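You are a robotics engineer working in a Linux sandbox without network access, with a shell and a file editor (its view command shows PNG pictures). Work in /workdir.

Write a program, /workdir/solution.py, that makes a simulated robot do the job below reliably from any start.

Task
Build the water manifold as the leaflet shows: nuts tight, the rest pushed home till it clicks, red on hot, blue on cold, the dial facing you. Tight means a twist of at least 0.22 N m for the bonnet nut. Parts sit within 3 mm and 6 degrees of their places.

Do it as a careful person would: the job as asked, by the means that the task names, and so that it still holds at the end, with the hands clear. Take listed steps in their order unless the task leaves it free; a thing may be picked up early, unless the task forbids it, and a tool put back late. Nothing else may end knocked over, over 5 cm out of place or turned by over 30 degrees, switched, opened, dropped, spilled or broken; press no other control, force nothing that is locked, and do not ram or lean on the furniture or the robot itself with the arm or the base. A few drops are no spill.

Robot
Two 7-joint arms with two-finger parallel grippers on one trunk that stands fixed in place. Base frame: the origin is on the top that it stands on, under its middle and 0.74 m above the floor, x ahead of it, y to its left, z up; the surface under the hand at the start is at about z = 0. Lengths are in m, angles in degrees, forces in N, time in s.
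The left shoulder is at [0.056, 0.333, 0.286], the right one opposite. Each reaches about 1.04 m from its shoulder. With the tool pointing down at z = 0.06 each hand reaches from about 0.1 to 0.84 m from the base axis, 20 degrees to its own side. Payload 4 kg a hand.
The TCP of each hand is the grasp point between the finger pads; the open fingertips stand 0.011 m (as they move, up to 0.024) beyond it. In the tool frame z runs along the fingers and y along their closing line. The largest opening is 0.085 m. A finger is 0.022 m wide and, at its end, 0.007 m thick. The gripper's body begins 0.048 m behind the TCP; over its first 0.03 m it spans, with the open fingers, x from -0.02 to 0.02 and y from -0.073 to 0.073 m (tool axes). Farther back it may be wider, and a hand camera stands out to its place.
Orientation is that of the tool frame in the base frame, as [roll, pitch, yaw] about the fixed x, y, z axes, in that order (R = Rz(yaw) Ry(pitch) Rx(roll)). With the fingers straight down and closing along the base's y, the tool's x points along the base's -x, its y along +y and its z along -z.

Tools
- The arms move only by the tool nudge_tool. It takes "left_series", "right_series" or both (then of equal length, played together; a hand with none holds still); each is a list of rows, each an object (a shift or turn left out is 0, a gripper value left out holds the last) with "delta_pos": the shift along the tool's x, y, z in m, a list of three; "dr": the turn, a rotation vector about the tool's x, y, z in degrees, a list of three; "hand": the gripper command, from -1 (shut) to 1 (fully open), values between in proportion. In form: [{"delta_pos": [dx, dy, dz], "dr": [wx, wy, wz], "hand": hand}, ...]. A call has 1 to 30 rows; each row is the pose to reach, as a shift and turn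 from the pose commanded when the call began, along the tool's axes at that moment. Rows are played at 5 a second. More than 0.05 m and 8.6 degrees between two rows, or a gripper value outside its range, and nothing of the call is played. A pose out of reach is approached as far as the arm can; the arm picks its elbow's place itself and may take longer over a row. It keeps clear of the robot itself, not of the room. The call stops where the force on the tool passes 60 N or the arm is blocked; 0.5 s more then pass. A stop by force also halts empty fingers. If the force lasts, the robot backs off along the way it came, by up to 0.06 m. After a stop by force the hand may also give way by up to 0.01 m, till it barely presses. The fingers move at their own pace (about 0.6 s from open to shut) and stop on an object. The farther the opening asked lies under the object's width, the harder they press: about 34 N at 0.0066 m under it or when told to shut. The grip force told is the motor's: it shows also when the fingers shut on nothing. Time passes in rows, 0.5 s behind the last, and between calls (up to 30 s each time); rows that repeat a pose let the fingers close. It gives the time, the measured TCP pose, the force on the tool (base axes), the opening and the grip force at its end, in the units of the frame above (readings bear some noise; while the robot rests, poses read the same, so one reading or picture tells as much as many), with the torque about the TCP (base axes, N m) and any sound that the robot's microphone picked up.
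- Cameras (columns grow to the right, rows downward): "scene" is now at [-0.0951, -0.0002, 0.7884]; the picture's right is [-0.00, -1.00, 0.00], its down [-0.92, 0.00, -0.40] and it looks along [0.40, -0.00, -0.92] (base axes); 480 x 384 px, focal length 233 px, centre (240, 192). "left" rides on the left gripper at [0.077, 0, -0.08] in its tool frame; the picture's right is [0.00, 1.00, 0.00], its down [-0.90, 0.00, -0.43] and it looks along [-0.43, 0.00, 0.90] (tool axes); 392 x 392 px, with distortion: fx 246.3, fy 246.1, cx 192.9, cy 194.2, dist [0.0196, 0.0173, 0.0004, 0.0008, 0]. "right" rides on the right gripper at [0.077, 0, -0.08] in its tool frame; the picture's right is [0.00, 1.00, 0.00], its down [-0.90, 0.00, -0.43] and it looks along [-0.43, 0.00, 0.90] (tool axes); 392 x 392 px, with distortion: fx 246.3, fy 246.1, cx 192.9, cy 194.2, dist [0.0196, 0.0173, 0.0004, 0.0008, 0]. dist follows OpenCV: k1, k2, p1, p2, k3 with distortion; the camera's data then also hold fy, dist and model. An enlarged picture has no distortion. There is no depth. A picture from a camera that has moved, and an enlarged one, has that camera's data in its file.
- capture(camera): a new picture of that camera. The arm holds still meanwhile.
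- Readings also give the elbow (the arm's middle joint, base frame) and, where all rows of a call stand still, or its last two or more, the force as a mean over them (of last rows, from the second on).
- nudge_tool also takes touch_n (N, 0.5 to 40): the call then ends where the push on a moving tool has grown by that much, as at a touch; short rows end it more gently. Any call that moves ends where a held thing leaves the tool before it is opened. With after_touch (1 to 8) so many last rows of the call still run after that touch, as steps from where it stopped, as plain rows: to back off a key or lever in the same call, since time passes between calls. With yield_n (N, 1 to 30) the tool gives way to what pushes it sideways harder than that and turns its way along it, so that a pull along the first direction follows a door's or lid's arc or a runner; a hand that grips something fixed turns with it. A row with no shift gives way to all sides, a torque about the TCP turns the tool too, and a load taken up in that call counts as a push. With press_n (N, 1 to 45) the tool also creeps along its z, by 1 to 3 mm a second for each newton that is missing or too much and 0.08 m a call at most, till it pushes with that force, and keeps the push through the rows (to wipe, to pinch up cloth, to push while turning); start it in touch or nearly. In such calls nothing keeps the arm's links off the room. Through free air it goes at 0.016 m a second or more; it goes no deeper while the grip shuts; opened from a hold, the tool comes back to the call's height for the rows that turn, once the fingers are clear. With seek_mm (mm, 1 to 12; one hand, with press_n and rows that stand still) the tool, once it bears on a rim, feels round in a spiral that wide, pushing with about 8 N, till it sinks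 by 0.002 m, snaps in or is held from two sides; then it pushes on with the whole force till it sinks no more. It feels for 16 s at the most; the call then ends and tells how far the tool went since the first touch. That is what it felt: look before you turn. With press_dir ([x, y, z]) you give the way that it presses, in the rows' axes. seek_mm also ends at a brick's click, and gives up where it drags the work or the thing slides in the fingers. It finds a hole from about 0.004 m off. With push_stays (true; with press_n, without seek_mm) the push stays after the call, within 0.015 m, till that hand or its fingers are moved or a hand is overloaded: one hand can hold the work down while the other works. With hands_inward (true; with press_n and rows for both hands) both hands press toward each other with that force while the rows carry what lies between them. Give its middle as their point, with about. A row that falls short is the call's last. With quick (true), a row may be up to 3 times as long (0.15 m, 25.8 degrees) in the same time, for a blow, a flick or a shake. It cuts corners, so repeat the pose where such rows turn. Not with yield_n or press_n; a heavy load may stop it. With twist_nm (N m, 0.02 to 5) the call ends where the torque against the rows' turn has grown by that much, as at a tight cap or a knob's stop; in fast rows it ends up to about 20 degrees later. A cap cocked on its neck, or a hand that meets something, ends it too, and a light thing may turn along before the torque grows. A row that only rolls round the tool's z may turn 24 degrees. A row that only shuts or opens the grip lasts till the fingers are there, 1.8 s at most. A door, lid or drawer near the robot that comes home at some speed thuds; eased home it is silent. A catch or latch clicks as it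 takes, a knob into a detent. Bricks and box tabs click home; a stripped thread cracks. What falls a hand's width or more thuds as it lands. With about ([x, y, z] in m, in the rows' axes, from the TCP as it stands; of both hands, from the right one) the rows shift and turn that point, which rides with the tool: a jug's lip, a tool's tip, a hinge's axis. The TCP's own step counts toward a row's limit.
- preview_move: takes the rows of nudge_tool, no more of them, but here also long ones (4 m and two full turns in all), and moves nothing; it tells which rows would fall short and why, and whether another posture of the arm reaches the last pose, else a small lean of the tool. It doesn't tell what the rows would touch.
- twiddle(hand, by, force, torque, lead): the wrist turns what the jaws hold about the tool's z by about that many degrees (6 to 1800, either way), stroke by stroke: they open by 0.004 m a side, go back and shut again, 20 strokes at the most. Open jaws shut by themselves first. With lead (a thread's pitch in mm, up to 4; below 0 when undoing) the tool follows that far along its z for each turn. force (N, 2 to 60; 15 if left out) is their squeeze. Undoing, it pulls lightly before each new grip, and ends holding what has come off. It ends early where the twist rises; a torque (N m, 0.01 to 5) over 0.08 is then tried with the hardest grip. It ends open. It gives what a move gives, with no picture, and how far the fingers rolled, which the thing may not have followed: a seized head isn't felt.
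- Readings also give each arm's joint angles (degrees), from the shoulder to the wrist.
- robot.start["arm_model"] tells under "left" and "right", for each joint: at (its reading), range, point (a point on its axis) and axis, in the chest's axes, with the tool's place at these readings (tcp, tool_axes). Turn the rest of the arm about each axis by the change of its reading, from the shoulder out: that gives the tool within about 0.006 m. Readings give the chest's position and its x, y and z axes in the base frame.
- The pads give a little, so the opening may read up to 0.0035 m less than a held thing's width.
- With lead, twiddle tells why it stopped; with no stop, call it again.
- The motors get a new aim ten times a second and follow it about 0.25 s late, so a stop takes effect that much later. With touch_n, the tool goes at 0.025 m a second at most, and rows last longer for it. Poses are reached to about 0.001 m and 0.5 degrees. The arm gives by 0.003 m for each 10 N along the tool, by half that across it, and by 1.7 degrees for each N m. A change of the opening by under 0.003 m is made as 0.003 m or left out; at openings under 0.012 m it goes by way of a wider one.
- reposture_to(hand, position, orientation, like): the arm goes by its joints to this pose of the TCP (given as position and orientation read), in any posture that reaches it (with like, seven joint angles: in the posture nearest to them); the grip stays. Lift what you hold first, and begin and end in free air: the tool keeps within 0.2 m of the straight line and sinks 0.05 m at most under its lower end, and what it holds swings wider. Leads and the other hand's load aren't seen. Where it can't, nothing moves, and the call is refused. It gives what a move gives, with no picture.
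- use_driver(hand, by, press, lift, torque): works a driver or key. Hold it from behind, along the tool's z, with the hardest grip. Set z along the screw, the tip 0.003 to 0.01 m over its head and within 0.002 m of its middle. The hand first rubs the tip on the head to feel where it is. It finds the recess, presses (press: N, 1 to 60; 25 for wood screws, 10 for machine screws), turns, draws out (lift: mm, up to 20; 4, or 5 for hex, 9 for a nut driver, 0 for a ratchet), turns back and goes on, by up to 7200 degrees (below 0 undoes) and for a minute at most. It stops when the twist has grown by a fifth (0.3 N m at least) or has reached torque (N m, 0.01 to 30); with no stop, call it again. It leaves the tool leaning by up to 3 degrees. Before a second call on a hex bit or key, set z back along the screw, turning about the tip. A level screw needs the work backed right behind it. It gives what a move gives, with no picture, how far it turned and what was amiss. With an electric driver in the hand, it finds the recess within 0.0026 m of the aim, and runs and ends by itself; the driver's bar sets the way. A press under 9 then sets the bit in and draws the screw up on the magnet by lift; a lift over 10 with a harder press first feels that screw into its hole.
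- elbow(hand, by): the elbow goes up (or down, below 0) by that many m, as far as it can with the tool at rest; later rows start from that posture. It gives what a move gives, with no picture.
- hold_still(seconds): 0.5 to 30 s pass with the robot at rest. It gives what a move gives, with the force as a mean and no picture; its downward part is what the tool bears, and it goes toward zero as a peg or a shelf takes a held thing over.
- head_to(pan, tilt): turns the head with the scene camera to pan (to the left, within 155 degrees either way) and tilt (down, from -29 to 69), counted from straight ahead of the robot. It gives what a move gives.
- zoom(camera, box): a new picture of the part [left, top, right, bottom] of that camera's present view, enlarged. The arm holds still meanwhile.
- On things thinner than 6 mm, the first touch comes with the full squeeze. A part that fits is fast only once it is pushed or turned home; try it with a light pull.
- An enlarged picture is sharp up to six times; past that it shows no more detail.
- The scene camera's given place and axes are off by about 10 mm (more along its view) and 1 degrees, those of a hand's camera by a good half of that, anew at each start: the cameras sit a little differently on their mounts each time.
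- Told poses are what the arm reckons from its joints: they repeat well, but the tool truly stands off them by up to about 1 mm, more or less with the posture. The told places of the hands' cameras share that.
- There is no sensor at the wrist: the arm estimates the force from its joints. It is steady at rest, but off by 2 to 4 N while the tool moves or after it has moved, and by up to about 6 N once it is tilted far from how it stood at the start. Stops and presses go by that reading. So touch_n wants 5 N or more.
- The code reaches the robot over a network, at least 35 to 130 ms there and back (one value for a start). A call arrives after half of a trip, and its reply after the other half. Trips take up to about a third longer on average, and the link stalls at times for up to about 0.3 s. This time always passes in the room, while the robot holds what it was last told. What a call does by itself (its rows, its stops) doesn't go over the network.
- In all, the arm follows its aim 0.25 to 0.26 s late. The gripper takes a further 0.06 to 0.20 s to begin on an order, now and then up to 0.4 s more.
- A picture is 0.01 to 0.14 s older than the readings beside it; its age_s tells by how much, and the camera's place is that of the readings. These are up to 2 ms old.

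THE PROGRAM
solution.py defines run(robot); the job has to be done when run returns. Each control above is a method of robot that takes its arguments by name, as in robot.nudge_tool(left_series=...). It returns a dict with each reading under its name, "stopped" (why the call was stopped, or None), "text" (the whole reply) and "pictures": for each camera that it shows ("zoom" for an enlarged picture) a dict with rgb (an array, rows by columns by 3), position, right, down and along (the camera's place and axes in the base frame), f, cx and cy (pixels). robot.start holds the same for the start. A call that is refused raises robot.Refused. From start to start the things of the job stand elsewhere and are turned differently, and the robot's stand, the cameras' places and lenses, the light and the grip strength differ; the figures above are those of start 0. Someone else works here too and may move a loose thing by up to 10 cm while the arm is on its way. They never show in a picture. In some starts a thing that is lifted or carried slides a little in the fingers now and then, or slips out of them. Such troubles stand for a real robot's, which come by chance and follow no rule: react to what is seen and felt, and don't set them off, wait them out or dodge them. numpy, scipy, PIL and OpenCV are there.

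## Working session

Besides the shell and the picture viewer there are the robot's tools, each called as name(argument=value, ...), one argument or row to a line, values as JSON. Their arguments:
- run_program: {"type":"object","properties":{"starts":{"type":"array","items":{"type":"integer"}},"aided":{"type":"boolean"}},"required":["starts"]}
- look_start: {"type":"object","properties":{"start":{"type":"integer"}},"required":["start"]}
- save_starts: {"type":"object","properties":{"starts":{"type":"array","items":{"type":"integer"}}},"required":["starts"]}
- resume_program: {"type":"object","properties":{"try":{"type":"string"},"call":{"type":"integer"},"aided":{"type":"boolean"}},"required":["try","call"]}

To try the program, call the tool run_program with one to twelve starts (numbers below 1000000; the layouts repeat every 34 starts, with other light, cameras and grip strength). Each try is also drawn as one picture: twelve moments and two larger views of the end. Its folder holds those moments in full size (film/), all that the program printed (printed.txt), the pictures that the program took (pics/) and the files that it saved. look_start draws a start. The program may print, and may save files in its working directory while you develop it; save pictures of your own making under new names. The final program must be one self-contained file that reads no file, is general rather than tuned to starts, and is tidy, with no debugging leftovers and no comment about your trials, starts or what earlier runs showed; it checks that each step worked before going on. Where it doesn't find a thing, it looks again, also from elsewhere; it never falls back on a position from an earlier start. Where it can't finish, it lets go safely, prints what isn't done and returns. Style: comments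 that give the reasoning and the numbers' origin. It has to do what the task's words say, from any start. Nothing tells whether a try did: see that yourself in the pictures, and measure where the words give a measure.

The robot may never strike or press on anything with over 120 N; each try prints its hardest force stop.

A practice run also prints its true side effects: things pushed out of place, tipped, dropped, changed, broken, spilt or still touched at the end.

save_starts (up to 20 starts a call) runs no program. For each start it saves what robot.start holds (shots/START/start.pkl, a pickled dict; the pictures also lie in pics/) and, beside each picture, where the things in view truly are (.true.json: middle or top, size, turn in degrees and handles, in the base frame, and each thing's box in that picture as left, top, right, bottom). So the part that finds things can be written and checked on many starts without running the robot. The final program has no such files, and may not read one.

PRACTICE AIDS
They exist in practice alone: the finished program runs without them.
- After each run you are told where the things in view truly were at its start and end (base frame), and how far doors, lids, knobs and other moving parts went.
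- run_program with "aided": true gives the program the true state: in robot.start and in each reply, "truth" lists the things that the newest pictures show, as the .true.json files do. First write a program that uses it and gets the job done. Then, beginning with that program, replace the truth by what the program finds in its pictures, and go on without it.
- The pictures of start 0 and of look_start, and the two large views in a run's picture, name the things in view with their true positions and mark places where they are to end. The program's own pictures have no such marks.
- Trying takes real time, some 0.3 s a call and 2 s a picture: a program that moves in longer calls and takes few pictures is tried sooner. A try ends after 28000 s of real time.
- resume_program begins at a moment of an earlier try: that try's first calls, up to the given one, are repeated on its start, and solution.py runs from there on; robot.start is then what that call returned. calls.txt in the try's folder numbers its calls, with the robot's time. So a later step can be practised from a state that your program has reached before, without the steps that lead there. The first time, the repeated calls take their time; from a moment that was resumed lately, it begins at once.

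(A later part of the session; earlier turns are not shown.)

```bash
cd /workdir && cat src/1_geometry.py src/2_kit.py src/3_vision.py
```

```text
"""Builds the water manifold as its leaflet shows.

The leaflet's order is: cartridges, bonnet nuts, valve wheels, pipe stubs, hammer arresters, gauge.
The program finds the manifold and calibrates its cameras on it. Then it takes each part through
one cycle: look, plan, grasp, measure the part in the fingers, put it in, make it fast, check it.

Unless said otherwise, places are in the bench frame: its origin is on the bench top under the
middle of the manifold, x points to the back of the board, y to the hot end, z up. Poses are 4 x 4
matrices, lengths are in m and angles in degrees. The tables of dimensions are in mm.
"""
import collections
import functools
import itertools
import math
import re

import cv2
import numpy as np
from scipy import ndimage
from scipy.optimize import least_squares
from scipy.sparse.csgraph import dijkstra
from scipy.spatial.transform import Rotation

MM = 0.001
X, Y, Z = np.eye(3)


class Setback(Exception):
    """A step did not work out; the caller looks again and tries anew."""


class Refusal(Setback):
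    """The robot would not do what it was asked, and nothing has moved."""


# ------------------------------------------------------------------------------------------------
# Geometry
# ------------------------------------------------------------------------------------------------

def norm(v):
    return np.linalg.norm(v, axis=-1)


def unit(v):
    return v / np.maximum(norm(v), 1e-12)[..., None]


def frame(rotation=np.eye(3), position=(0, 0, 0)):
    pose = np.eye(4)
    pose[:3, :3], pose[:3, 3] = rotation, position
    return pose


def shift(offset):
    return frame(position=offset)


def turn(axis, degrees):
    return frame(Rotation.from_rotvec(np.asarray(axis) * degrees, degrees=True).as_matrix())


def small_move(six):
    """The pose made of a shift (first three numbers) and a rotation vector in degrees."""
    return frame(cv2.Rodrigues(np.radians(np.asarray(six[3:], float)))[0], six[:3])


def about(point, move):
    """The same move, with its rotation taken about a point."""
    return shift(point) @ move @ shift(-np.asarray(point))


def inverse(pose):
    return frame(pose[:3, :3].T, -pose[:3, :3].T @ pose[:3, 3])


def apply(pose, points):
    """Points carried by one pose, or by each of a stack of poses."""
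    if pose.ndim == 2:
        return points @ pose[:3, :3].T + pose[:3, 3]
    return points @ pose[:, :3, :3].transpose(0, 2, 1) + pose[:, None, :3, 3]


def rotation_between(a, b):
    """The rotation vector (degrees, in the axes of pose a) that leads from pose a to pose b."""
    return Rotation.from_matrix(a[:3, :3].T @ b[:3, :3]).as_rotvec(degrees=True)


def angle_between(u, v):
    return math.degrees(math.acos(np.clip(unit(u) @ unit(v), -1, 1)))


def align(u, v):
    """The least rotation that takes direction u to direction v."""
    axis = np.cross(u, v)
    if norm(axis) < 1e-9:
        axis = np.cross(u, (0.36, 0.48, 0.8))
    return turn(unit(axis), angle_between(u, v))


def between(a, b, share):
    """The pose that share of the way from a to b."""
    turned = a @ small_move([0, 0, 0, *(rotation_between(a, b) * share)])
    return frame(turned[:3, :3], a[:3, 3] + (b[:3, 3] - a[:3, 3]) * share)


def levelled(pose):
    """The nearest pose that stands level at height 0."""
    return shift((*pose[:2, 3], 0)) @ turn(Z, math.degrees(math.atan2(pose[1, 0] - pose[0, 1], pose[0, 0] + pose[1, 1])))


def box(x, y, z, pose=np.eye(4)):
    """A solid box from its three ranges in mm."""
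    low, high = np.sort(np.array([x, y, z], float).T * MM, axis=0)
    return pose @ shift((low + high) / 2), (high - low) / 2, False


def rod(a, b, radius):
    """A solid cylinder from its two ends and radius in mm."""
    a, b = np.array(a, float) * MM, np.array(b, float) * MM
    half = np.array([radius * MM, radius * MM, norm(b - a) / 2])
    return shift((a + b) / 2) @ align(Z, b - a), half, True


def moved(pose, solids):
    return [(pose @ place, half, is_round) for place, half, is_round in solids]


def distance(solids, points, within=0.06):
    """Signed distance from each point to the nearest solid, cut off at `within`."""
    flat = np.float32(points).reshape(-1, 3)
    order = np.argsort(flat[:, 2])  # most solids are low, so most points can be passed over
    flat = np.ascontiguousarray(flat[order].T)
    nearest = np.full(len(order), within, np.float32)
    for pose, half, is_round in solids:
        centre, extent = np.float32(pose[:3, 3]), np.float32(abs(pose[:3, :3]) @ half + within)
        x, y, _ = flat[:, :np.searchsorted(flat[2], centre[2] + extent[2])]
        near = np.flatnonzero((abs(x - centre[0]) < extent[0]) & (abs(y - centre[1]) < extent[1]))
        if len(near):
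            x, y, z = abs(np.float32(pose[:3, :3].T) @ (flat[:, near] - centre[:, None]))
            a, b, c = np.float32(half)
            over = (np.hypot(x, y) - a, z - c) if is_round else (x - a, y - b, z - c)
            outside = np.sqrt(sum(np.maximum(o, 0) ** 2 for o in over))
            nearest[near] = np.minimum(nearest[near], outside + np.minimum(np.maximum.reduce(over), 0))
    result = np.empty_like(nearest)
    result[order] = nearest
    return result.reshape(points.shape[:-1])


def hidden(solids, eye, points, skin=0.7 * MM):
    """Which points have a solid between them and the eye. Each solid is shrunk by `skin`, so that
    it doesn't hide its own surface."""
    blocked = np.zeros(len(points), bool)
    for pose, half, is_round in solids:
        half = half - skin
        start = (eye - pose[:3, 3]) @ pose[:3, :3]
        way = (points - eye) @ pose[:3, :3] + 1e-12
        first, second = (-half - start) / way, (half - start) / way
        enter, leave = np.minimum(first, second), np.maximum(first, second)
        if is_round:
            a, b = (way[:, :2] ** 2).sum(1), way[:, :2] @ start[:2]
            square = b * b - a * (start[:2] @ start[:2] - half[0] ** 2)
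            root = np.sqrt(np.maximum(square, 0))
            enter[:, 0], leave[:, 0] = (-b - root) / a, (-b + root) / a
        blocked |= np.maximum(enter.max(1), 0) < np.minimum(leave.min(1), 1)
    return blocked


# ------------------------------------------------------------------------------------------------
# The kit. All its dimensions were measured in calibrated, enlarged pictures.
# ------------------------------------------------------------------------------------------------

RED, BLUE, COPPER, BRASS, PALE, DARK, WOOD, BARE, ANY = range(9)  # materials; BARE is the bench top

VALVES = ((134.7, RED), (67.9, RED), (-67.9, BLUE), (-134.7, BLUE))  # y, and hot or cold
ARRESTER_SOCKETS, GAUGE_SOCKET = (199.6, -199.6), -2.95              # y
CLIPS = ((162, RED), (101, RED), (-33, BLUE), (-162, BLUE))          # y
BOARD_X, BOARD_Y, BOARD_TOP = (-75.2, 49.8), (-244.5, 244.5), 18
BLOCK_X, BLOCK_Y, BLOCK_TOP = (-38, 87.8), (292.3, 417.5), 19        # one each side
CRADLE_X, CRADLE_Y, CRADLE_TOP = (-173, -101), (180, 268), 8         # one each side
LABEL_X, LABEL_Y = (-70.2, -57.6), 28.7                              # y: each way from its valve
PIPE_Z, NECK_TOP, SOCKET_TOP, PORT_FACE = 45.6, 85, 79.6, -46.3
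BENCH_X, BENCH_Y = (-460, 350), (-600, 600)
CARTRIDGE_HEIGHT = 0.052  # m; no other part is laid out as tall
DIAL_THICKNESS = 0.022    # m


def manifold_solids():
    solids = [rod((0, -232, PIPE_Z), (0, 232, PIPE_Z), 16.5)]
    for y, _ in CLIPS:
        solids += [box((-25, 25), (y - 8, y + 8), (0, 44)), rod((0, y - 8, PIPE_Z), (0, y + 8, PIPE_Z), 19)]
    for y, _ in VALVES:
        solids += [rod((0, y, PIPE_Z), (0, y, 73), 16.5), rod((0, y, 70), (0, y, NECK_TOP), 15),
                   rod((0, y, PIPE_Z), (PORT_FACE, y, PIPE_Z), 13.2)]
    return solids + [rod((0, y, PIPE_Z), (0, y, SOCKET_TOP), 12.8) for y in (*ARRESTER_SOCKETS, GAUGE_SOCKET)]


def woodwork_solids():
    solids = [box(BOARD_X, BOARD_Y, (-5, BOARD_TOP))]
    for side in (1, -1):
        solids.append(box(BLOCK_X, np.multiply(BLOCK_Y, side), (-5, BLOCK_TOP)))
        for x in (CRADLE_X[0] + 6, CRADLE_X[1] - 6):  # two rails with a peg each side of a stub
            solids.append(box((x - 6, x + 6), np.multiply(CRADLE_Y, side), (-5, CRADLE_TOP)))
            solids += [box((x - 6, x + 6), (y * side - 1.5, y * side + 1.5), (0, 15))
                       for y in (190.5, 213.5, 234.5, 257.5)]
    return solids


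def on_bench(points, margin=0.0):
    low, high = np.array([BENCH_X, BENCH_Y]).T * MM
    return ((points[..., :2] > low + margin) & (points[..., :2] < high - margin)).all(-1)


def support(point):
    """The height of what a part at this place rests on."""
    x, y = point[0] / MM, abs(point[1]) / MM
    if any(math.hypot(x, y - valve) < 15 for valve, _ in VALVES):
        return NECK_TOP * MM
    for (x0, x1), (y0, y1), top in ((BOARD_X, BOARD_Y, BOARD_TOP), (BLOCK_X, BLOCK_Y, BLOCK_TOP),
                                    (CRADLE_X, CRADLE_Y, CRADLE_TOP)):
        if x0 < x < x1 and y0 < y < y1:
            return top * MM
    return 0.0


MANIFOLD = manifold_solids()
FIXTURES = MANIFOLD + woodwork_solids()
LABELS = [box(LABEL_X, (y - LABEL_Y, y + LABEL_Y), (BOARD_TOP - 1, BOARD_TOP + 1)) for y, _ in VALVES]
# The leaflet is an A3 card that leans back on a stand; its origin is the middle of its foot.
LEAFLET_LEAN, LEAFLET_HALF = turn(Y, 30), 211
LEAFLET = [box((-3, 40), (-214, 214), (-20, 310), LEAFLET_LEAN), box((60, 210), (-214, 214), (0, 100)),
           box((110, 210), (-214, 214), (0, 190))]
# The bench is in a corner: one wall is behind it and one at its cold end. They are drawn about
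# 10 mm too near, since they are only to be kept clear of.
WALLS = [box((360, 900), (-900, 1500), (-500, 2000)), box((-1500, 900), (-1200, -615), (-500, 2000))]
BENCH = [box((-1500, 900), (-900, 900), (-300, 0))]


def circle(pose, radius, z, count):
    """Points and tangents of a circle about a pose's z axis (mm)."""
    a = (np.arange(count) + 0.5) * 2 * np.pi / count
    outward = np.stack([np.cos(a), np.sin(a), 0 * a], 1)
    return apply(pose, (outward * radius + Z * z) * MM), np.cross(Z, outward) @ pose[:3, :3].T


def line(a, b, count):
    """Points and tangents of a line (mm)."""
    a, b = np.array(a, float) * MM, np.array(b, float) * MM
    return a + ((np.arange(count) + 0.5) / count)[:, None] * (b - a), np.tile(unit(b - a), (count, 1))


def rectangle(x, y, z, spacing):
    corners = np.array([(x[0], y[0], z), (x[1], y[0], z), (x[1], y[1], z), (x[0], y[1], z)], float)
    return [line(a, b, max(2, int(norm(b - a) / spacing)))
            for a, b in zip(corners, np.roll(corners, 1, 0))]


def gather(curves):
    """Joins ((points, tangents), material) entries into three arrays."""
    return (np.vstack([c[0] for c, _ in curves]), np.vstack([c[1] for c, _ in curves]),
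            np.concatenate([np.full(len(c[0]), material) for c, material in curves]))


class BenchModel:
    """The sharp edges and the colours of the fixtures, on which the cameras are calibrated."""
    solids = FIXTURES
    centre = np.zeros(3)

    def __init__(self):
        curves = [(side, WOOD) for side in rectangle(BOARD_X, BOARD_Y, BOARD_TOP - 1, 12)]  # bevelled
        for y, colour in VALVES:
            label = rectangle(LABEL_X, (y - LABEL_Y, y + LABEL_Y), BOARD_TOP + 0.2, 5)
            curves += [(side, colour) for side in label]
            curves.append((circle(shift(Y * y * MM), 10.4, 82.9, 20), BRASS))
        for y in (*ARRESTER_SOCKETS, GAUGE_SOCKET):
            curves.append((circle(shift(Y * y * MM), 7.6, 78.05, 28), ANY))
        patches = [((x, y + dy, 60), BRASS) for y, _ in VALVES for x in (-34, -22, -10) for dy in (-7, 7)]
        patches += [((x, y, 62), colour) for y, colour in CLIPS for x in (-12, -6, 0, 6, 12)]
        patches += [((-88, y, 0), BARE) for y in range(-165, 166, 22)]
        for side in (1, -1):
            curves += [(edge, WOOD) for edge in rectangle(BLOCK_X, np.multiply(BLOCK_Y, side), BLOCK_TOP - 1, 12)]
            patches += [((x, y * side, BOARD_TOP), WOOD) for x in (-68, -54, -40) for y in (18, 180, 208, 236)]
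            patches += [((x, y * side, BLOCK_TOP), WOOD) for x in (-30, 25, 80) for y in (300, 355, 410)]
            patches += [((x, y * side, 0), BARE) for x in (-30, 5, 40) for y in (262, 280, 440)]
            patches += [((x, y * side, 0), BARE) for x in (-52, 110) for y in (310, 355, 400)]
        points, tangents, materials = gather(curves)
        self.outline = points, tangents, materials
        self.patches = np.array([p for p, _ in patches]) * MM, np.array([m for _, m in patches])
        # Bores and bevels are not part of the solids, so sight of their rims is tested higher up.
        self.lookouts = points + Z * MM * np.where(points[:, 2:] > 70 * MM, 2.5, 1)

    def edges(self, eye):
        seen = ~hidden(self.solids, eye, self.lookouts)
        return tuple(a[seen] for a in self.outline)


class Kind:
    """One kind of loose part, made of cylinders. Its z runs from the end that goes in first.

    A body is (pose of its axis, cylinders, rings, faces): cylinders are (from z, to z, radius,
    material), rings are circular edges (z, radius, material), and faces are flat coloured rings
    (z, radius, material, which way it faces).
    """

    def __init__(self, name, count, bodies, rests):
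        self.name, self.family, self.count, self.bodies = name, name.split()[-1], count, bodies
        self.round = len(bodies) == 1
        self.usual = list(rests)[:1 if self.round else 2]  # the first rests are the common ones
        self.solids = [solid for pose, cylinders, _, _ in bodies for z0, z1, radius, _ in cylinders
                       for solid in moved(pose, [rod(Z * z0, Z * z1, radius)])]
        self.rings = gather([(circle(pose, radius, z, int(14 + 1.6 * radius)), material)
                             for pose, _, rings, _ in bodies for z, radius, material in rings])
        skin, hull = [], []
        for pose, cylinders, _, faces in bodies:
            for z0, z1, radius, material in cylinders:
                for z in np.linspace(z0 + 2, z1 - 2, 2 + int((z1 - z0) / 9)):
                    points, tangents = circle(pose, radius, z, int(5 + 0.6 * radius))
                    skin.append(((points, np.cross(tangents, pose[:3, 2])), material))
                hull += [circle(pose, radius, z, int(4 + 0.8 * radius))[0]
                         for z in np.linspace(z0, z1, 2 + int((z1 - z0) / 12))]
            for z, radius, material, way in faces:
                points = circle(pose, radius, z, int(2 + radius))[0]
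                skin.append(((points, np.tile(pose[:3, 2] * way, (len(points), 1))), material))
        self.skin = gather(skin)  # points, outward normals, materials
        self.hull = np.vstack(hull)
        self.centre = (self.hull.min(0) + self.hull.max(0)) / 2
        self.radius = norm(self.hull - self.centre).max()
        # The ways it can rest on a level surface, with its centre over the origin.
        self.rests = {}
        for rest, (rotation, height) in rests.items():
< truncated lines 330-457 >
...y == "stub":
            self.poses = np.vstack([self.poses, self.poses @ about(self.kind.centre, turn(X, 180))])
        self.part, self.done = None, False
        self.tries, self.turned = 0, 0  # the tries to make it fast, and how far a nut has been screwed on

    def __str__(self):
        return f"the {self.kind.name} at y = {self.pose[1, 3] / MM:.0f} mm"


def leaflet_steps():
    """The slots of each step of the leaflet, from the hot end to the cold."""
    shade = {RED: "red", BLUE: "blue"}
    return [[Slot("valve cartridge", (0, y, 62), 23, 0) for y, _ in VALVES],
            [Slot("bonnet nut", (0, y, 74.8), 39.2, 4.6) for y, _ in VALVES],
            [Slot(f"{shade[colour]} valve wheel", (0, y, 102), 12, 1) for y, colour in VALVES],
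            [Slot(f"{shade[colour]} pipe stub", (-25.5, y, PIPE_Z), 20.8, 1.5, turn(Y, -90)) for y, colour in VALVES],
            [Slot("hammer arrester", (0, y, 63.6), 16, 1.5) for y in ARRESTER_SOCKETS],
            [Slot("pressure gauge", (0, GAUGE_SOCKET, 63.6), 16, 1.5, turn(Z, 180))]]


# ------------------------------------------------------------------------------------------------
# Vision: models are placed by their colours first and then laid exactly on a picture's edges.
# ------------------------------------------------------------------------------------------------

def step(values, middle, width):
    """A soft step from 0 to 1."""
    return np.clip((values - middle) / width + 0.5, 0, 1)


def log_colour(rgb):
    """Log brightness and two log colour ratios: shade and exposure change only the first.
    The 10 that is added keeps the grain of dark pixels small."""
    red, green, blue = np.log(cv2.GaussianBlur(np.asarray(rgb, np.float32), (0, 0), 0.7) + 10).transpose(2, 0, 1)
    return np.dstack([(red + green + blue) / 3, red - green, green - blue])


def colour_cast(rgb):
    """The tint of a picture's greys: its commonest colour, since most of the room is grey."""
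    colours = log_colour(rgb).reshape(-1, 3)[::7]
    ratios = colours[(colours[:, 0] > 3.9) & (colours[:, 0] < 5.4), 1:]
    cast = np.median(ratios, axis=0)
    for reach in (0.2, 0.1, 0.07):
        cast = np.median(ratios[norm(ratios - cast) <= max(reach, norm(ratios - cast).min())], axis=0)
    return cast


class View:
    """An enlarged (so undistorted) picture with its camera's pose and what may block its sight."""

    def __init__(self, picture, camera, cast, blockers):
        self.camera, self.blockers = camera, blockers
        self.f = picture["f"]
        self.middle = np.array([picture["cx"], picture["cy"]]) - 0.5  # pixel 0 is centred at 0.5
        self.colours = log_colour(picture["rgb"]) - np.float32([0, *cast])
        self.size = np.array(self.colours.shape[1::-1])
        light, a, b = self.colours.transpose(2, 0, 1)
        strength, hue = np.hypot(a, b), np.degrees(np.arctan2(b, a))

        def tinted(centre, width, least):
            return step(strength, least, 0.2) * step(width - abs(hue - centre), 0, 10)

        grey = 1 - step(strength, 0.3, 0.2)
        usual = np.median(light[grey > 0.5]) if (grey > 0.5).any() else np.median(light)
        # Measured hues: red -4, blue -128, copper 43, brass 75, and wood 60 at a third of the strength.
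        self.materials = np.dstack([
            tinted(-8, 27, 0.45), tinted(-128, 35, 0.35), tinted(39, 20, 0.45), tinted(79, 20, 0.5),
            grey * (0.4 + 0.6 * step(light, usual + 0.1, 0.3)),
            grey * (0.2 + 0.8 * step(-light, 0.35 - usual, 0.3)),
            step(strength, 0.17, 0.1) * step(-strength, -0.65, 0.2) * step(30 - abs(hue - 60), 0, 10),
            1 - step(strength, 0.17, 0.1), np.ones_like(light)]).astype(np.float32)

    @property
    def eye(self):
        return self.camera[:3, 3]

    def project(self, points, camera=None):
        camera = self.camera if camera is None else camera
        local = (points - camera[:3, 3]) @ camera[:3, :3]
        return self.middle + self.f * local[..., :2] / np.maximum(local[..., 2:], 1e-3)

    def at_height(self, pixels, height):
        """The points that pixels show, if they are at this height."""
        rays = (pixels - self.middle) / self.f @ self.camera[:3, :2].T + self.camera[:3, 2]
        return self.eye + rays * (height - self.eye[2]) / np.minimum(rays[..., 2:], -1e-3)

    def pixel_size(self, point):
        return norm(point - self.eye) / self.f

    def frames(self, points, border=2):
        pixels = self.project(points)
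        return ((pixels >= border) & (pixels < self.size - border)).all(-1)

    def shows(self, points, blockers=()):
        """Which points are in the picture with nothing known in front of them."""
        shown = self.frames(points)
        if shown.any():
            shown[shown] = ~hidden([*self.blockers, *blockers], self.eye, points[shown])
        return shown

    def material_at(self, pixels, materials):
        u, v = np.moveaxis(np.clip(np.rint(pixels), 0, self.size - 1).astype(int), -1, 0)
        return self.materials[v, u, materials]

    def edge_profiles(self, pixels, normals, materials, reach):
        """How much of an edge of the given material there is at each step across each model point."""
        places = np.float32(pixels[:, None] + normals[:, None] * np.arange(-reach - 3, reach + 4)[:, None])
        colours = cv2.remap(self.colours, places, None, cv2.INTER_LINEAR, borderMode=cv2.BORDER_REPLICATE)
        change = norm(colours[:, 4:-2] - colours[:, 2:-4])
        member = self.material_at(places, np.where(np.isin(materials, (PALE, DARK)), ANY, materials)[:, None])
        beside = np.maximum(member[:, :-6], member[:, 6:])
        # Grain gives changes of about 0.04, and a clear edge 0.2 or more.
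        return change ** 2 / (change ** 2 + 0.12 ** 2) * (0.25 + 0.75 * beside), change


def climb(score, spread, rounds=7, samples=250):
    """Maximises a score of many trial vectors at once, by sampling ever closer round the best.
    The score is also told what share of the first spread is left."""
    chance = np.random.default_rng(0)
    best, root = np.zeros(len(spread)), np.diag(spread)
    for k in range(rounds):
        trials = best + chance.standard_normal((samples * (3 if k == 0 else 1), len(spread))) @ root.T
        trials[0] = best
        ranked = trials[np.argsort(-score(trials, 0.6 ** k))[:20]]
        best = ranked[:3].mean(0)
        scatter = (ranked - best).T @ (ranked - best) / len(ranked)
        root = np.linalg.cholesky(0.8 * scatter + 0.1 * root @ root.T + np.diag((spread * 1e-3) ** 2))
    return best


class EdgeMatch:
    """The edges of a model at one pose, and what a view shows across each of them."""

    def __init__(self, view, model, pose, blockers):
        points, tangents, materials = model.edges(apply(inverse(pose), view.eye))
        placed = apply(pose, points)
        seen = view.shows(placed, blockers)
        self.view, self.share_seen = view, seen.mean()
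        self.points, self.tangents, self.materials = points[seen], tangents[seen], materials[seen]
        self.pixels = view.project(placed[seen])
        along = view.project(placed[seen] + self.tangents @ pose[:3, :3].T * 1e-4) - self.pixels
        self.normals = unit(along)[:, ::-1] * (1, -1)

    def offsets(self, pose, camera=None):
        """How far each point lies across its edge when the model is at another pose (pixels)."""
        return ((self.view.project(apply(pose, self.points), camera) - self.pixels) * self.normals).sum(1)

    def profiles(self, reach):
        return self.view.edge_profiles(self.pixels, self.normals, self.materials, reach)

    def nearest(self, reach):
        """The offset of the likeliest edge at each point, to a fraction of a pixel, and its weight."""
        profile, change = self.profiles(reach + 1)
        left, middle, right = change[:, :-2], change[:, 1:-1], change[:, 2:]
        steps = np.arange(-reach, reach + 1)
        worth = profile[:, 1:-1] * (middle >= left) * (middle > right) * np.exp(-(steps / reach) ** 2)
        at = np.arange(len(worth)), worth.argmax(1)
        fraction = 0.5 * (right[at] - left[at]) / np.maximum(2 * middle[at] - left[at] - right[at], 1e-6)
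        return steps[at[1]] + np.clip(fraction, -0.5, 0.5), profile[:, 1:-1][at] * (worth[at] > 0)


class Likeness:
    """The edges of a held part just as one picture shows them, so free of its model's errors. A slide
    along the pads moves the part up or down the picture, so only the edges across that are kept."""

    def __init__(self, view, kind, pose):
        match = EdgeMatch(view, kind, pose, ())
        offset, weight = match.nearest(3) if len(match.points) else np.zeros((2, 0))
        across = match.normals @ view.camera[:3, :2].T @ pose[:3, :3]
        points = match.points + across * (offset * view.pixel_size(apply(pose, match.points)))[:, None]
        kept = (weight > 0.3) & (abs(match.normals[:, 1]) > 0.6)
        self.centre, self.outline = kind.centre, (points[kept], match.tangents[kept], match.materials[kept])

    def edges(self, _eye):
        return self.outline


def fit_edges(views, model, pose, freedoms, blockers=(), passes=(1.0, 0.3)):
    """Moves a model until its edges lie on those of the views.

    Each freedom is a small move (shift and turn about the model's centre, in bench axes) as large
    as the doubt in that direction. Returns the pose, the share of the visible edges that are
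    confirmed, and the share of the edges that are visible.
    """
    freedoms = np.array(freedoms, float)

    def displaced(amounts):
        return about(apply(pose, model.centre), small_move(amounts @ freedoms)) @ pose

    def linearise(amounts):
        matches = [EdgeMatch(view, model, displaced(amounts), blockers) for view in views]
        matches = matches * all(len(m.points) >= 8 for m in matches)
        nudged = [displaced(amounts + 0.01 * e) for e in np.eye(len(freedoms))]
        return matches, [np.stack([m.offsets(p) * 100 for p in nudged], 1) for m in matches]

    amounts = np.zeros(len(freedoms))
    for share in passes:  # a search over all edges together cannot lock on to single wrong ones
        matches, slopes = linearise(amounts)
        if not matches:
            return pose, 0.0, 0.0
        slope = np.vstack(slopes)
        doubt = share * np.percentile(norm(slope), 80)
        reach = int(np.clip(2.5 * doubt, 4, 110))
        profile = np.vstack([m.profiles(reach)[0] for m in matches])
        profile -= 0.5 * profile.mean(1, keepdims=True)
        rows = np.arange(len(profile))

        def score(trials, left):
            smooth = ndimage.gaussian_filter1d(profile, max(0.8, 0.25 * doubt * left), axis=1)
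            at = np.clip(np.rint(trials @ slope.T) + reach, 0, 2 * reach).astype(int)
            return smooth[rows, at].mean(1) - 0.002 * ((amounts + trials) ** 2).sum(1)

        amounts = amounts + climb(score, np.full(len(freedoms), share))
    for reach in (4, 3, 2):
        matches, slopes = linearise(amounts)
        if not matches:
            return pose, 0.0, 0.0
        slope = np.vstack(slopes)
        offset, weight = map(np.concatenate, zip(*(m.nearest(reach) for m in matches)))
        change = np.zeros(len(freedoms))
        for _ in range(4):
            trust = weight / (1 + (offset - slope @ change) ** 2)
            change = np.linalg.solve(slope.T * trust @ slope + 2 * np.eye(len(freedoms)),
                                     slope.T @ (trust * offset) - 2 * amounts)
        amounts = amounts + change
    # An edge is confirmed within 0.6 mm, which is how well the models fit, or within a pixel.
    matches = linearise(amounts)[0]
    if not matches:
        return pose, 0.0, 0.0
    pose = displaced(amounts)
    confirmed = [m.profiles(max(1, round(0.6 * MM / m.view.pixel_size(apply(pose, model.centre)))))[0].max(1) for m in matches]
    return pose, float(np.concatenate(confirmed).mean()), min(m.share_seen for m in matches)


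def freedoms(shifts=(), turns=(), length=0.0, degrees=0.0):
    """Shifts along and turns about the given directions, for fit_edges."""
    return ([[*(np.asarray(d) * length), 0, 0, 0] for d in shifts]
            + [[0, 0, 0, *(np.asarray(d) * degrees)] for d in turns])


def level_poses(trials):
    """Poses from rows of x, y and a turn about z."""
    cos, sin = np.cos(np.radians(trials[:, 2])), np.sin(np.radians(trials[:, 2]))
    poses = np.tile(np.eye(4), (len(trials), 1, 1))
    poses[:, 0, 0], poses[:, 0, 1], poses[:, 1, 0], poses[:, 1, 1] = cos, -sin, sin, cos
    poses[:, :2, 3] = trials[:, :2]
    return poses


def match_bench_colours(view, guesses, spread):
    """The level pose of the fixtures, near one of the guesses, that suits the colours best."""
    points, materials = BENCH_MODEL.patches

    def score(trials, blur):
        soft = cv2.GaussianBlur(view.materials, (0, 0), max(0.5, blur / view.pixel_size(where)))
        total = []
        for chunk in np.array_split(trials, 1 + len(trials) // 3000):
            pixels = np.rint(view.project(apply(level_poses(chunk), points))).astype(int)
            inside = ((pixels >= 0) & (pixels < view.size)).all(-1)
            u, v = np.moveaxis(np.clip(pixels, 0, view.size - 1), -1, 0)
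            total.append(np.where(inside, soft[v, u, materials], 0.15).mean(1))
        return np.concatenate(total)

    where = np.append(guesses[:, :2].mean(0), 0)
    results = []
    for guess in guesses[np.argsort(-score(guesses, 0.6 * spread[0]))[:4]]:
        best = guess + climb(lambda t, left: score(guess + t, 0.5 * spread[0] * left), np.array(spread))
        results.append((score(best[None], 0)[0], level_poses(best[None])[0]))
    return max(results, key=lambda r: r[0])


def match_leaflet(view):
    """How clearly the leaflet shows, and its pose. Its foot and lower sides are bright inside and
    darker outside, where the bench is."""
    rim = np.array([(0, y, 0) for y in range(-200, 201, 14)]
                   + [(0, side * LEAFLET_HALF, z) for side in (1, -1) for z in range(10, 131, 8)]) * MM
    inward = np.where(rim[:, 2:] > 0, -np.sign(rim * Y), Z) * 4 * MM
    light = np.ascontiguousarray(view.colours[..., 0])

    def score(trials):
        poses = level_poses(trials) @ LEAFLET_LEAN
        inside, outside = (cv2.remap(light, np.float32(view.project(apply(poses, points))), None, cv2.INTER_LINEAR,
                                     borderMode=cv2.BORDER_REPLICATE) for points in (rim + inward, rim - inward))
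        return np.clip(inside - outside, -0.5, 0.5).mean(1)

    guesses = np.array(list(itertools.product(np.arange(0.06, 0.28, 0.005), np.arange(-0.2, 0.2, 0.005),
                                              np.arange(-12, 13, 1.5))))
    best = guesses[np.concatenate([score(chunk) for chunk in np.array_split(guesses, 8)]).argmax()]
    best = (best + climb(lambda trials, _: score(best + trials), np.array([0.004, 0.004, 1])))[None]
    return score(best)[0], level_poses(best)[0]
```

```bash
cd /workdir && sed -n 155,309p src/2_kit.py
```

```text
                skin.append(((points, np.tile(pose[:3, 2] * way, (len(points), 1))), material))
        self.skin = gather(skin)  # points, outward normals, materials
        self.hull = np.vstack(hull)
        self.centre = (self.hull.min(0) + self.hull.max(0)) / 2
        self.radius = norm(self.hull - self.centre).max()
        # The ways it can rest on a level surface, with its centre over the origin.
        self.rests = {}
        for rest, (rotation, height) in rests.items():
            self.rests[rest] = shift(Z * height * MM) @ rotation @ shift(-self.centre)

    def edges(self, eye):
        """The edges that an eye at this place (in the part's frame) sees: rings and outlines."""
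        curves = []
        for pose, cylinders, _, _ in self.bodies:
            x, y, _ = apply(inverse(pose), eye) / MM
            for z0, z1, radius, material in cylinders:
                if math.hypot(x, y) < 1.5 * radius:
                    continue
                for side in (1, -1):
                    a = math.atan2(y, x) + side * math.acos(radius / math.hypot(x, y))
                    u, v = radius * math.cos(a), radius * math.sin(a)
                    points, tangents = line((u, v, z0 + 1), (u, v, z1 - 1), max(2, int((z1 - z0) / 2.5)))
                    curves.append(((apply(pose, points), tangents @ pose[:3, :3].T), material))
        joined = [np.concatenate(pair) for pair in zip(self.rings, gather(curves))] if curves else self.rings
        seen = ~hidden(self.solids, eye, joined[0], skin=0.4 * MM)
        return tuple(a[seen] for a in joined)


def make_kinds():
    same, over, lying = np.eye(4), turn(X, 180), turn(Y, 90)
    dial = shift(Z * 62 * MM) @ turn(Y, 90)  # the gauge's dial faces along the part's x

    def wheel(name, colour):
        return Kind(name, 2,
                    [(same, [(0, 15, 19.9, colour), (15, 19, 16, colour)],
                      [(0, 19.6, colour), (15, 19.9, colour), (19, 6.2, colour)],
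                      [(19, 2.5, BARE, 1), (19, 9.5, colour, 1), (19, 14, colour, 1), (0, 11, colour, -1), (0, 16, colour, -1)])],
                    {"upright": (same, 9.5), "inverted": (over, 9.5), "lying": (lying, 19.7)})

    def stub(name, colour):
        return Kind(name, 2,
                    [(same, [(0, 100, 8, colour)], [(0, 7.8, colour), (100, 7.8, colour)], [])],
                    {"lying": (lying, 8)})

    return [
        Kind("valve cartridge", 4,
             [(same, [(0, 24, 10.1, PALE), (24, 40, 6.4, BRASS), (40, 52, 4.5, BRASS)],
               [(0.7, 10.1, PALE), (24, 10, PALE), (24, 6.4, BRASS), (40, 6.2, BRASS), (51.8, 4.1, BRASS)],
               [(24, 8.3, PALE, 1), (52, 1.5, BRASS, 1)])],
             {"upright": (same, 26), "lying": (lying, 10)}),
        Kind("bonnet nut", 4,
             [(same, [(0, 15, 19, ANY)], [(0, 18.7, ANY), (14.4, 19.1, ANY), (15, 7.3, ANY), (0, 15.3, ANY)],
               [(15, 3, DARK, 1), (15, 11, PALE, 1), (15, 15, PALE, 1), (0, 17, PALE, -1)])],
             {"upright": (same, 7.5), "inverted": (over, 7.5), "lying": (lying, 18.7)}),
        wheel("red valve wheel", RED), wheel("blue valve wheel", BLUE),
        stub("red pipe stub", RED), stub("blue pipe stub", BLUE),
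        Kind("hammer arrester", 2,
             [(same, [(0, 17, 7.3, COPPER), (17, 42.8, 12.7, COPPER), (42.8, 69.6, 13, PALE),
                      (69.6, 87, 12.7, COPPER), (87, 92.5, 10.8, COPPER), (92.5, 96, 7, COPPER)],
               [(0.2, 7, COPPER), (17.6, 12.4, COPPER), (42.8, 13, COPPER), (69.6, 13, COPPER),
                (95.8, 6.8, COPPER)], [(96, 4, COPPER, 1), (92.5, 9, COPPER, 1), (17, 10, COPPER, -1)])],
             {"lying": (lying, 13), "upright": (same, 48)}),
        Kind("pressure gauge", 1,
             [(same, [(0, 17, 7.4, COPPER), (17, 29, 9.6, BRASS), (29, 38, 6.2, BRASS)],
               [(0.2, 7, COPPER), (17, 9.6, BRASS), (29, 9.6, BRASS)], []),
              (dial, [(-11, 11, 24.8, DARK)], [(-10.65, 24.7, ANY), (10.65, 24.7, ANY), (11, 23, ANY)],
               [(11, 8, PALE, 1), (11, 16, PALE, 1), (-11, 8, DARK, -1), (-11, 19, DARK, -1)])],
             {"face down": (lying, 11), "face up": (turn(Y, -90), 11), "upright": (same, 43.4),
              "on its left": (turn(X, 73.7), 19.3), "on its right": (turn(X, -73.7), 19.3)}),
    ]


KINDS = {kind.name: kind for kind in make_kinds()}
BENCH_MODEL = BenchModel()
LEANING = "leaning"


class Part:
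    """A part as last seen, and the view it was seen in. Its rest is one of its kind's, or LEANING."""

    def __init__(self, kind, pose, rest=LEANING, score=1.0, view=None):
        self.kind, self.pose, self.rest, self.score, self.view = kind, pose, rest, score, view

    @property
    def centre(self):
        return apply(self.pose, self.kind.centre)

    @property
    def solids(self):
        return moved(self.pose, self.kind.solids)

    @property
    def level(self):
        """The height of what it rests on."""
        if self.rest == LEANING:
            return apply(self.pose, self.kind.hull)[:, 2].min()
        return self.pose[2, 3] - self.kind.rests[self.rest][2, 3]

    @property
    def pixel(self):
        """The size of a pixel where it was seen: the smaller, the surer its place."""
        return self.view.pixel_size(self.centre) if self.view else np.inf

    def turned_over(self):
        rest = {"upright": "inverted", "inverted": "upright"}.get(self.rest, self.rest)
        return Part(self.kind, self.pose @ about(self.kind.centre, turn(X, 180)), rest)

    def overlaps(self, solids):
        """Whether the part would have to lie well inside one of these solids."""
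        points = np.vstack([self.kind.hull, *(pose[:3, 3] for pose, _, _ in self.kind.solids)])
        return distance(solids, apply(self.pose, points)).min() < -4 * MM

    def clashes(self, other):
        return self.overlaps(other.solids) or other.overlaps(self.solids)


def resting_part(kind, pose):
    """A part that is let go at this pose over the bench, as it comes to lie: in its nearest rest."""
    rolled = [(rest, resting @ turn(Z, roll)) for rest, resting in kind.rests.items()
              for roll in range(0, 360 if kind.round else 1, 5)]
    rest, resting = min(rolled, key=lambda option: norm(option[1][2, :3] - pose[2, :3]))
    heading = pose[:3, :3] @ resting[:3, :3].T
    return Part(kind, levelled(frame(heading, apply(pose, kind.centre))) @ resting, rest)


class Slot:
    """Where a part belongs. Outward from there, at `entry` mm it can first meet its seat, and at
    `loose` mm it stops until it is screwed or pushed home."""

    def __init__(self, name, position, entry, loose, rotation=np.eye(4)):
        self.kind, self.entry, self.loose = KINDS[name], entry * MM, loose * MM
        self.pose = shift(np.array(position) * MM) @ rotation
        self.out = self.pose[:3, 2]
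        # A round part may go in at any turn about its axis, and a stub with either end.
        self.poses = np.array([self.pose @ turn(Z, a) for a in range(0, 360 if self.kind.round else 1, 15)])
        if self.kind.family == "stub":
            self.poses = np.vstack([self.poses, self.poses @ about(self.kind.centre, turn(X, 180))])
        self.part, self.done = None, False
        self.tries, self.turned = 0, 0  # the tries to make it fast, and how far a nut has been screwed on

    def __str__(self):
        return f"the {self.kind.name} at y = {self.pose[1, 3] / MM:.0f} mm"


def leaflet_steps():
    """The slots of each step of the leaflet, from the hot end to the cold."""
    shade = {RED: "red", BLUE: "blue"}
    return [[Slot("valve cartridge", (0, y, 62), 23, 0) for y, _ in VALVES],
            [Slot("bonnet nut", (0, y, 74.8), 39.2, 4.6) for y, _ in VALVES],
            [Slot(f"{shade[colour]} valve wheel", (0, y, 102), 12, 1) for y, colour in VALVES],
            [Slot(f"{shade[colour]} pipe stub", (-25.5, y, PIPE_Z), 20.8, 1.5, turn(Y, -90)) for y, colour in VALVES],
            [Slot("hammer arrester", (0, y, 63.6), 16, 1.5) for y in ARRESTER_SOCKETS],
            [Slot("pressure gauge", (0, GAUGE_SOCKET, 63.6), 16, 1.5, turn(Z, 180))]]
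```

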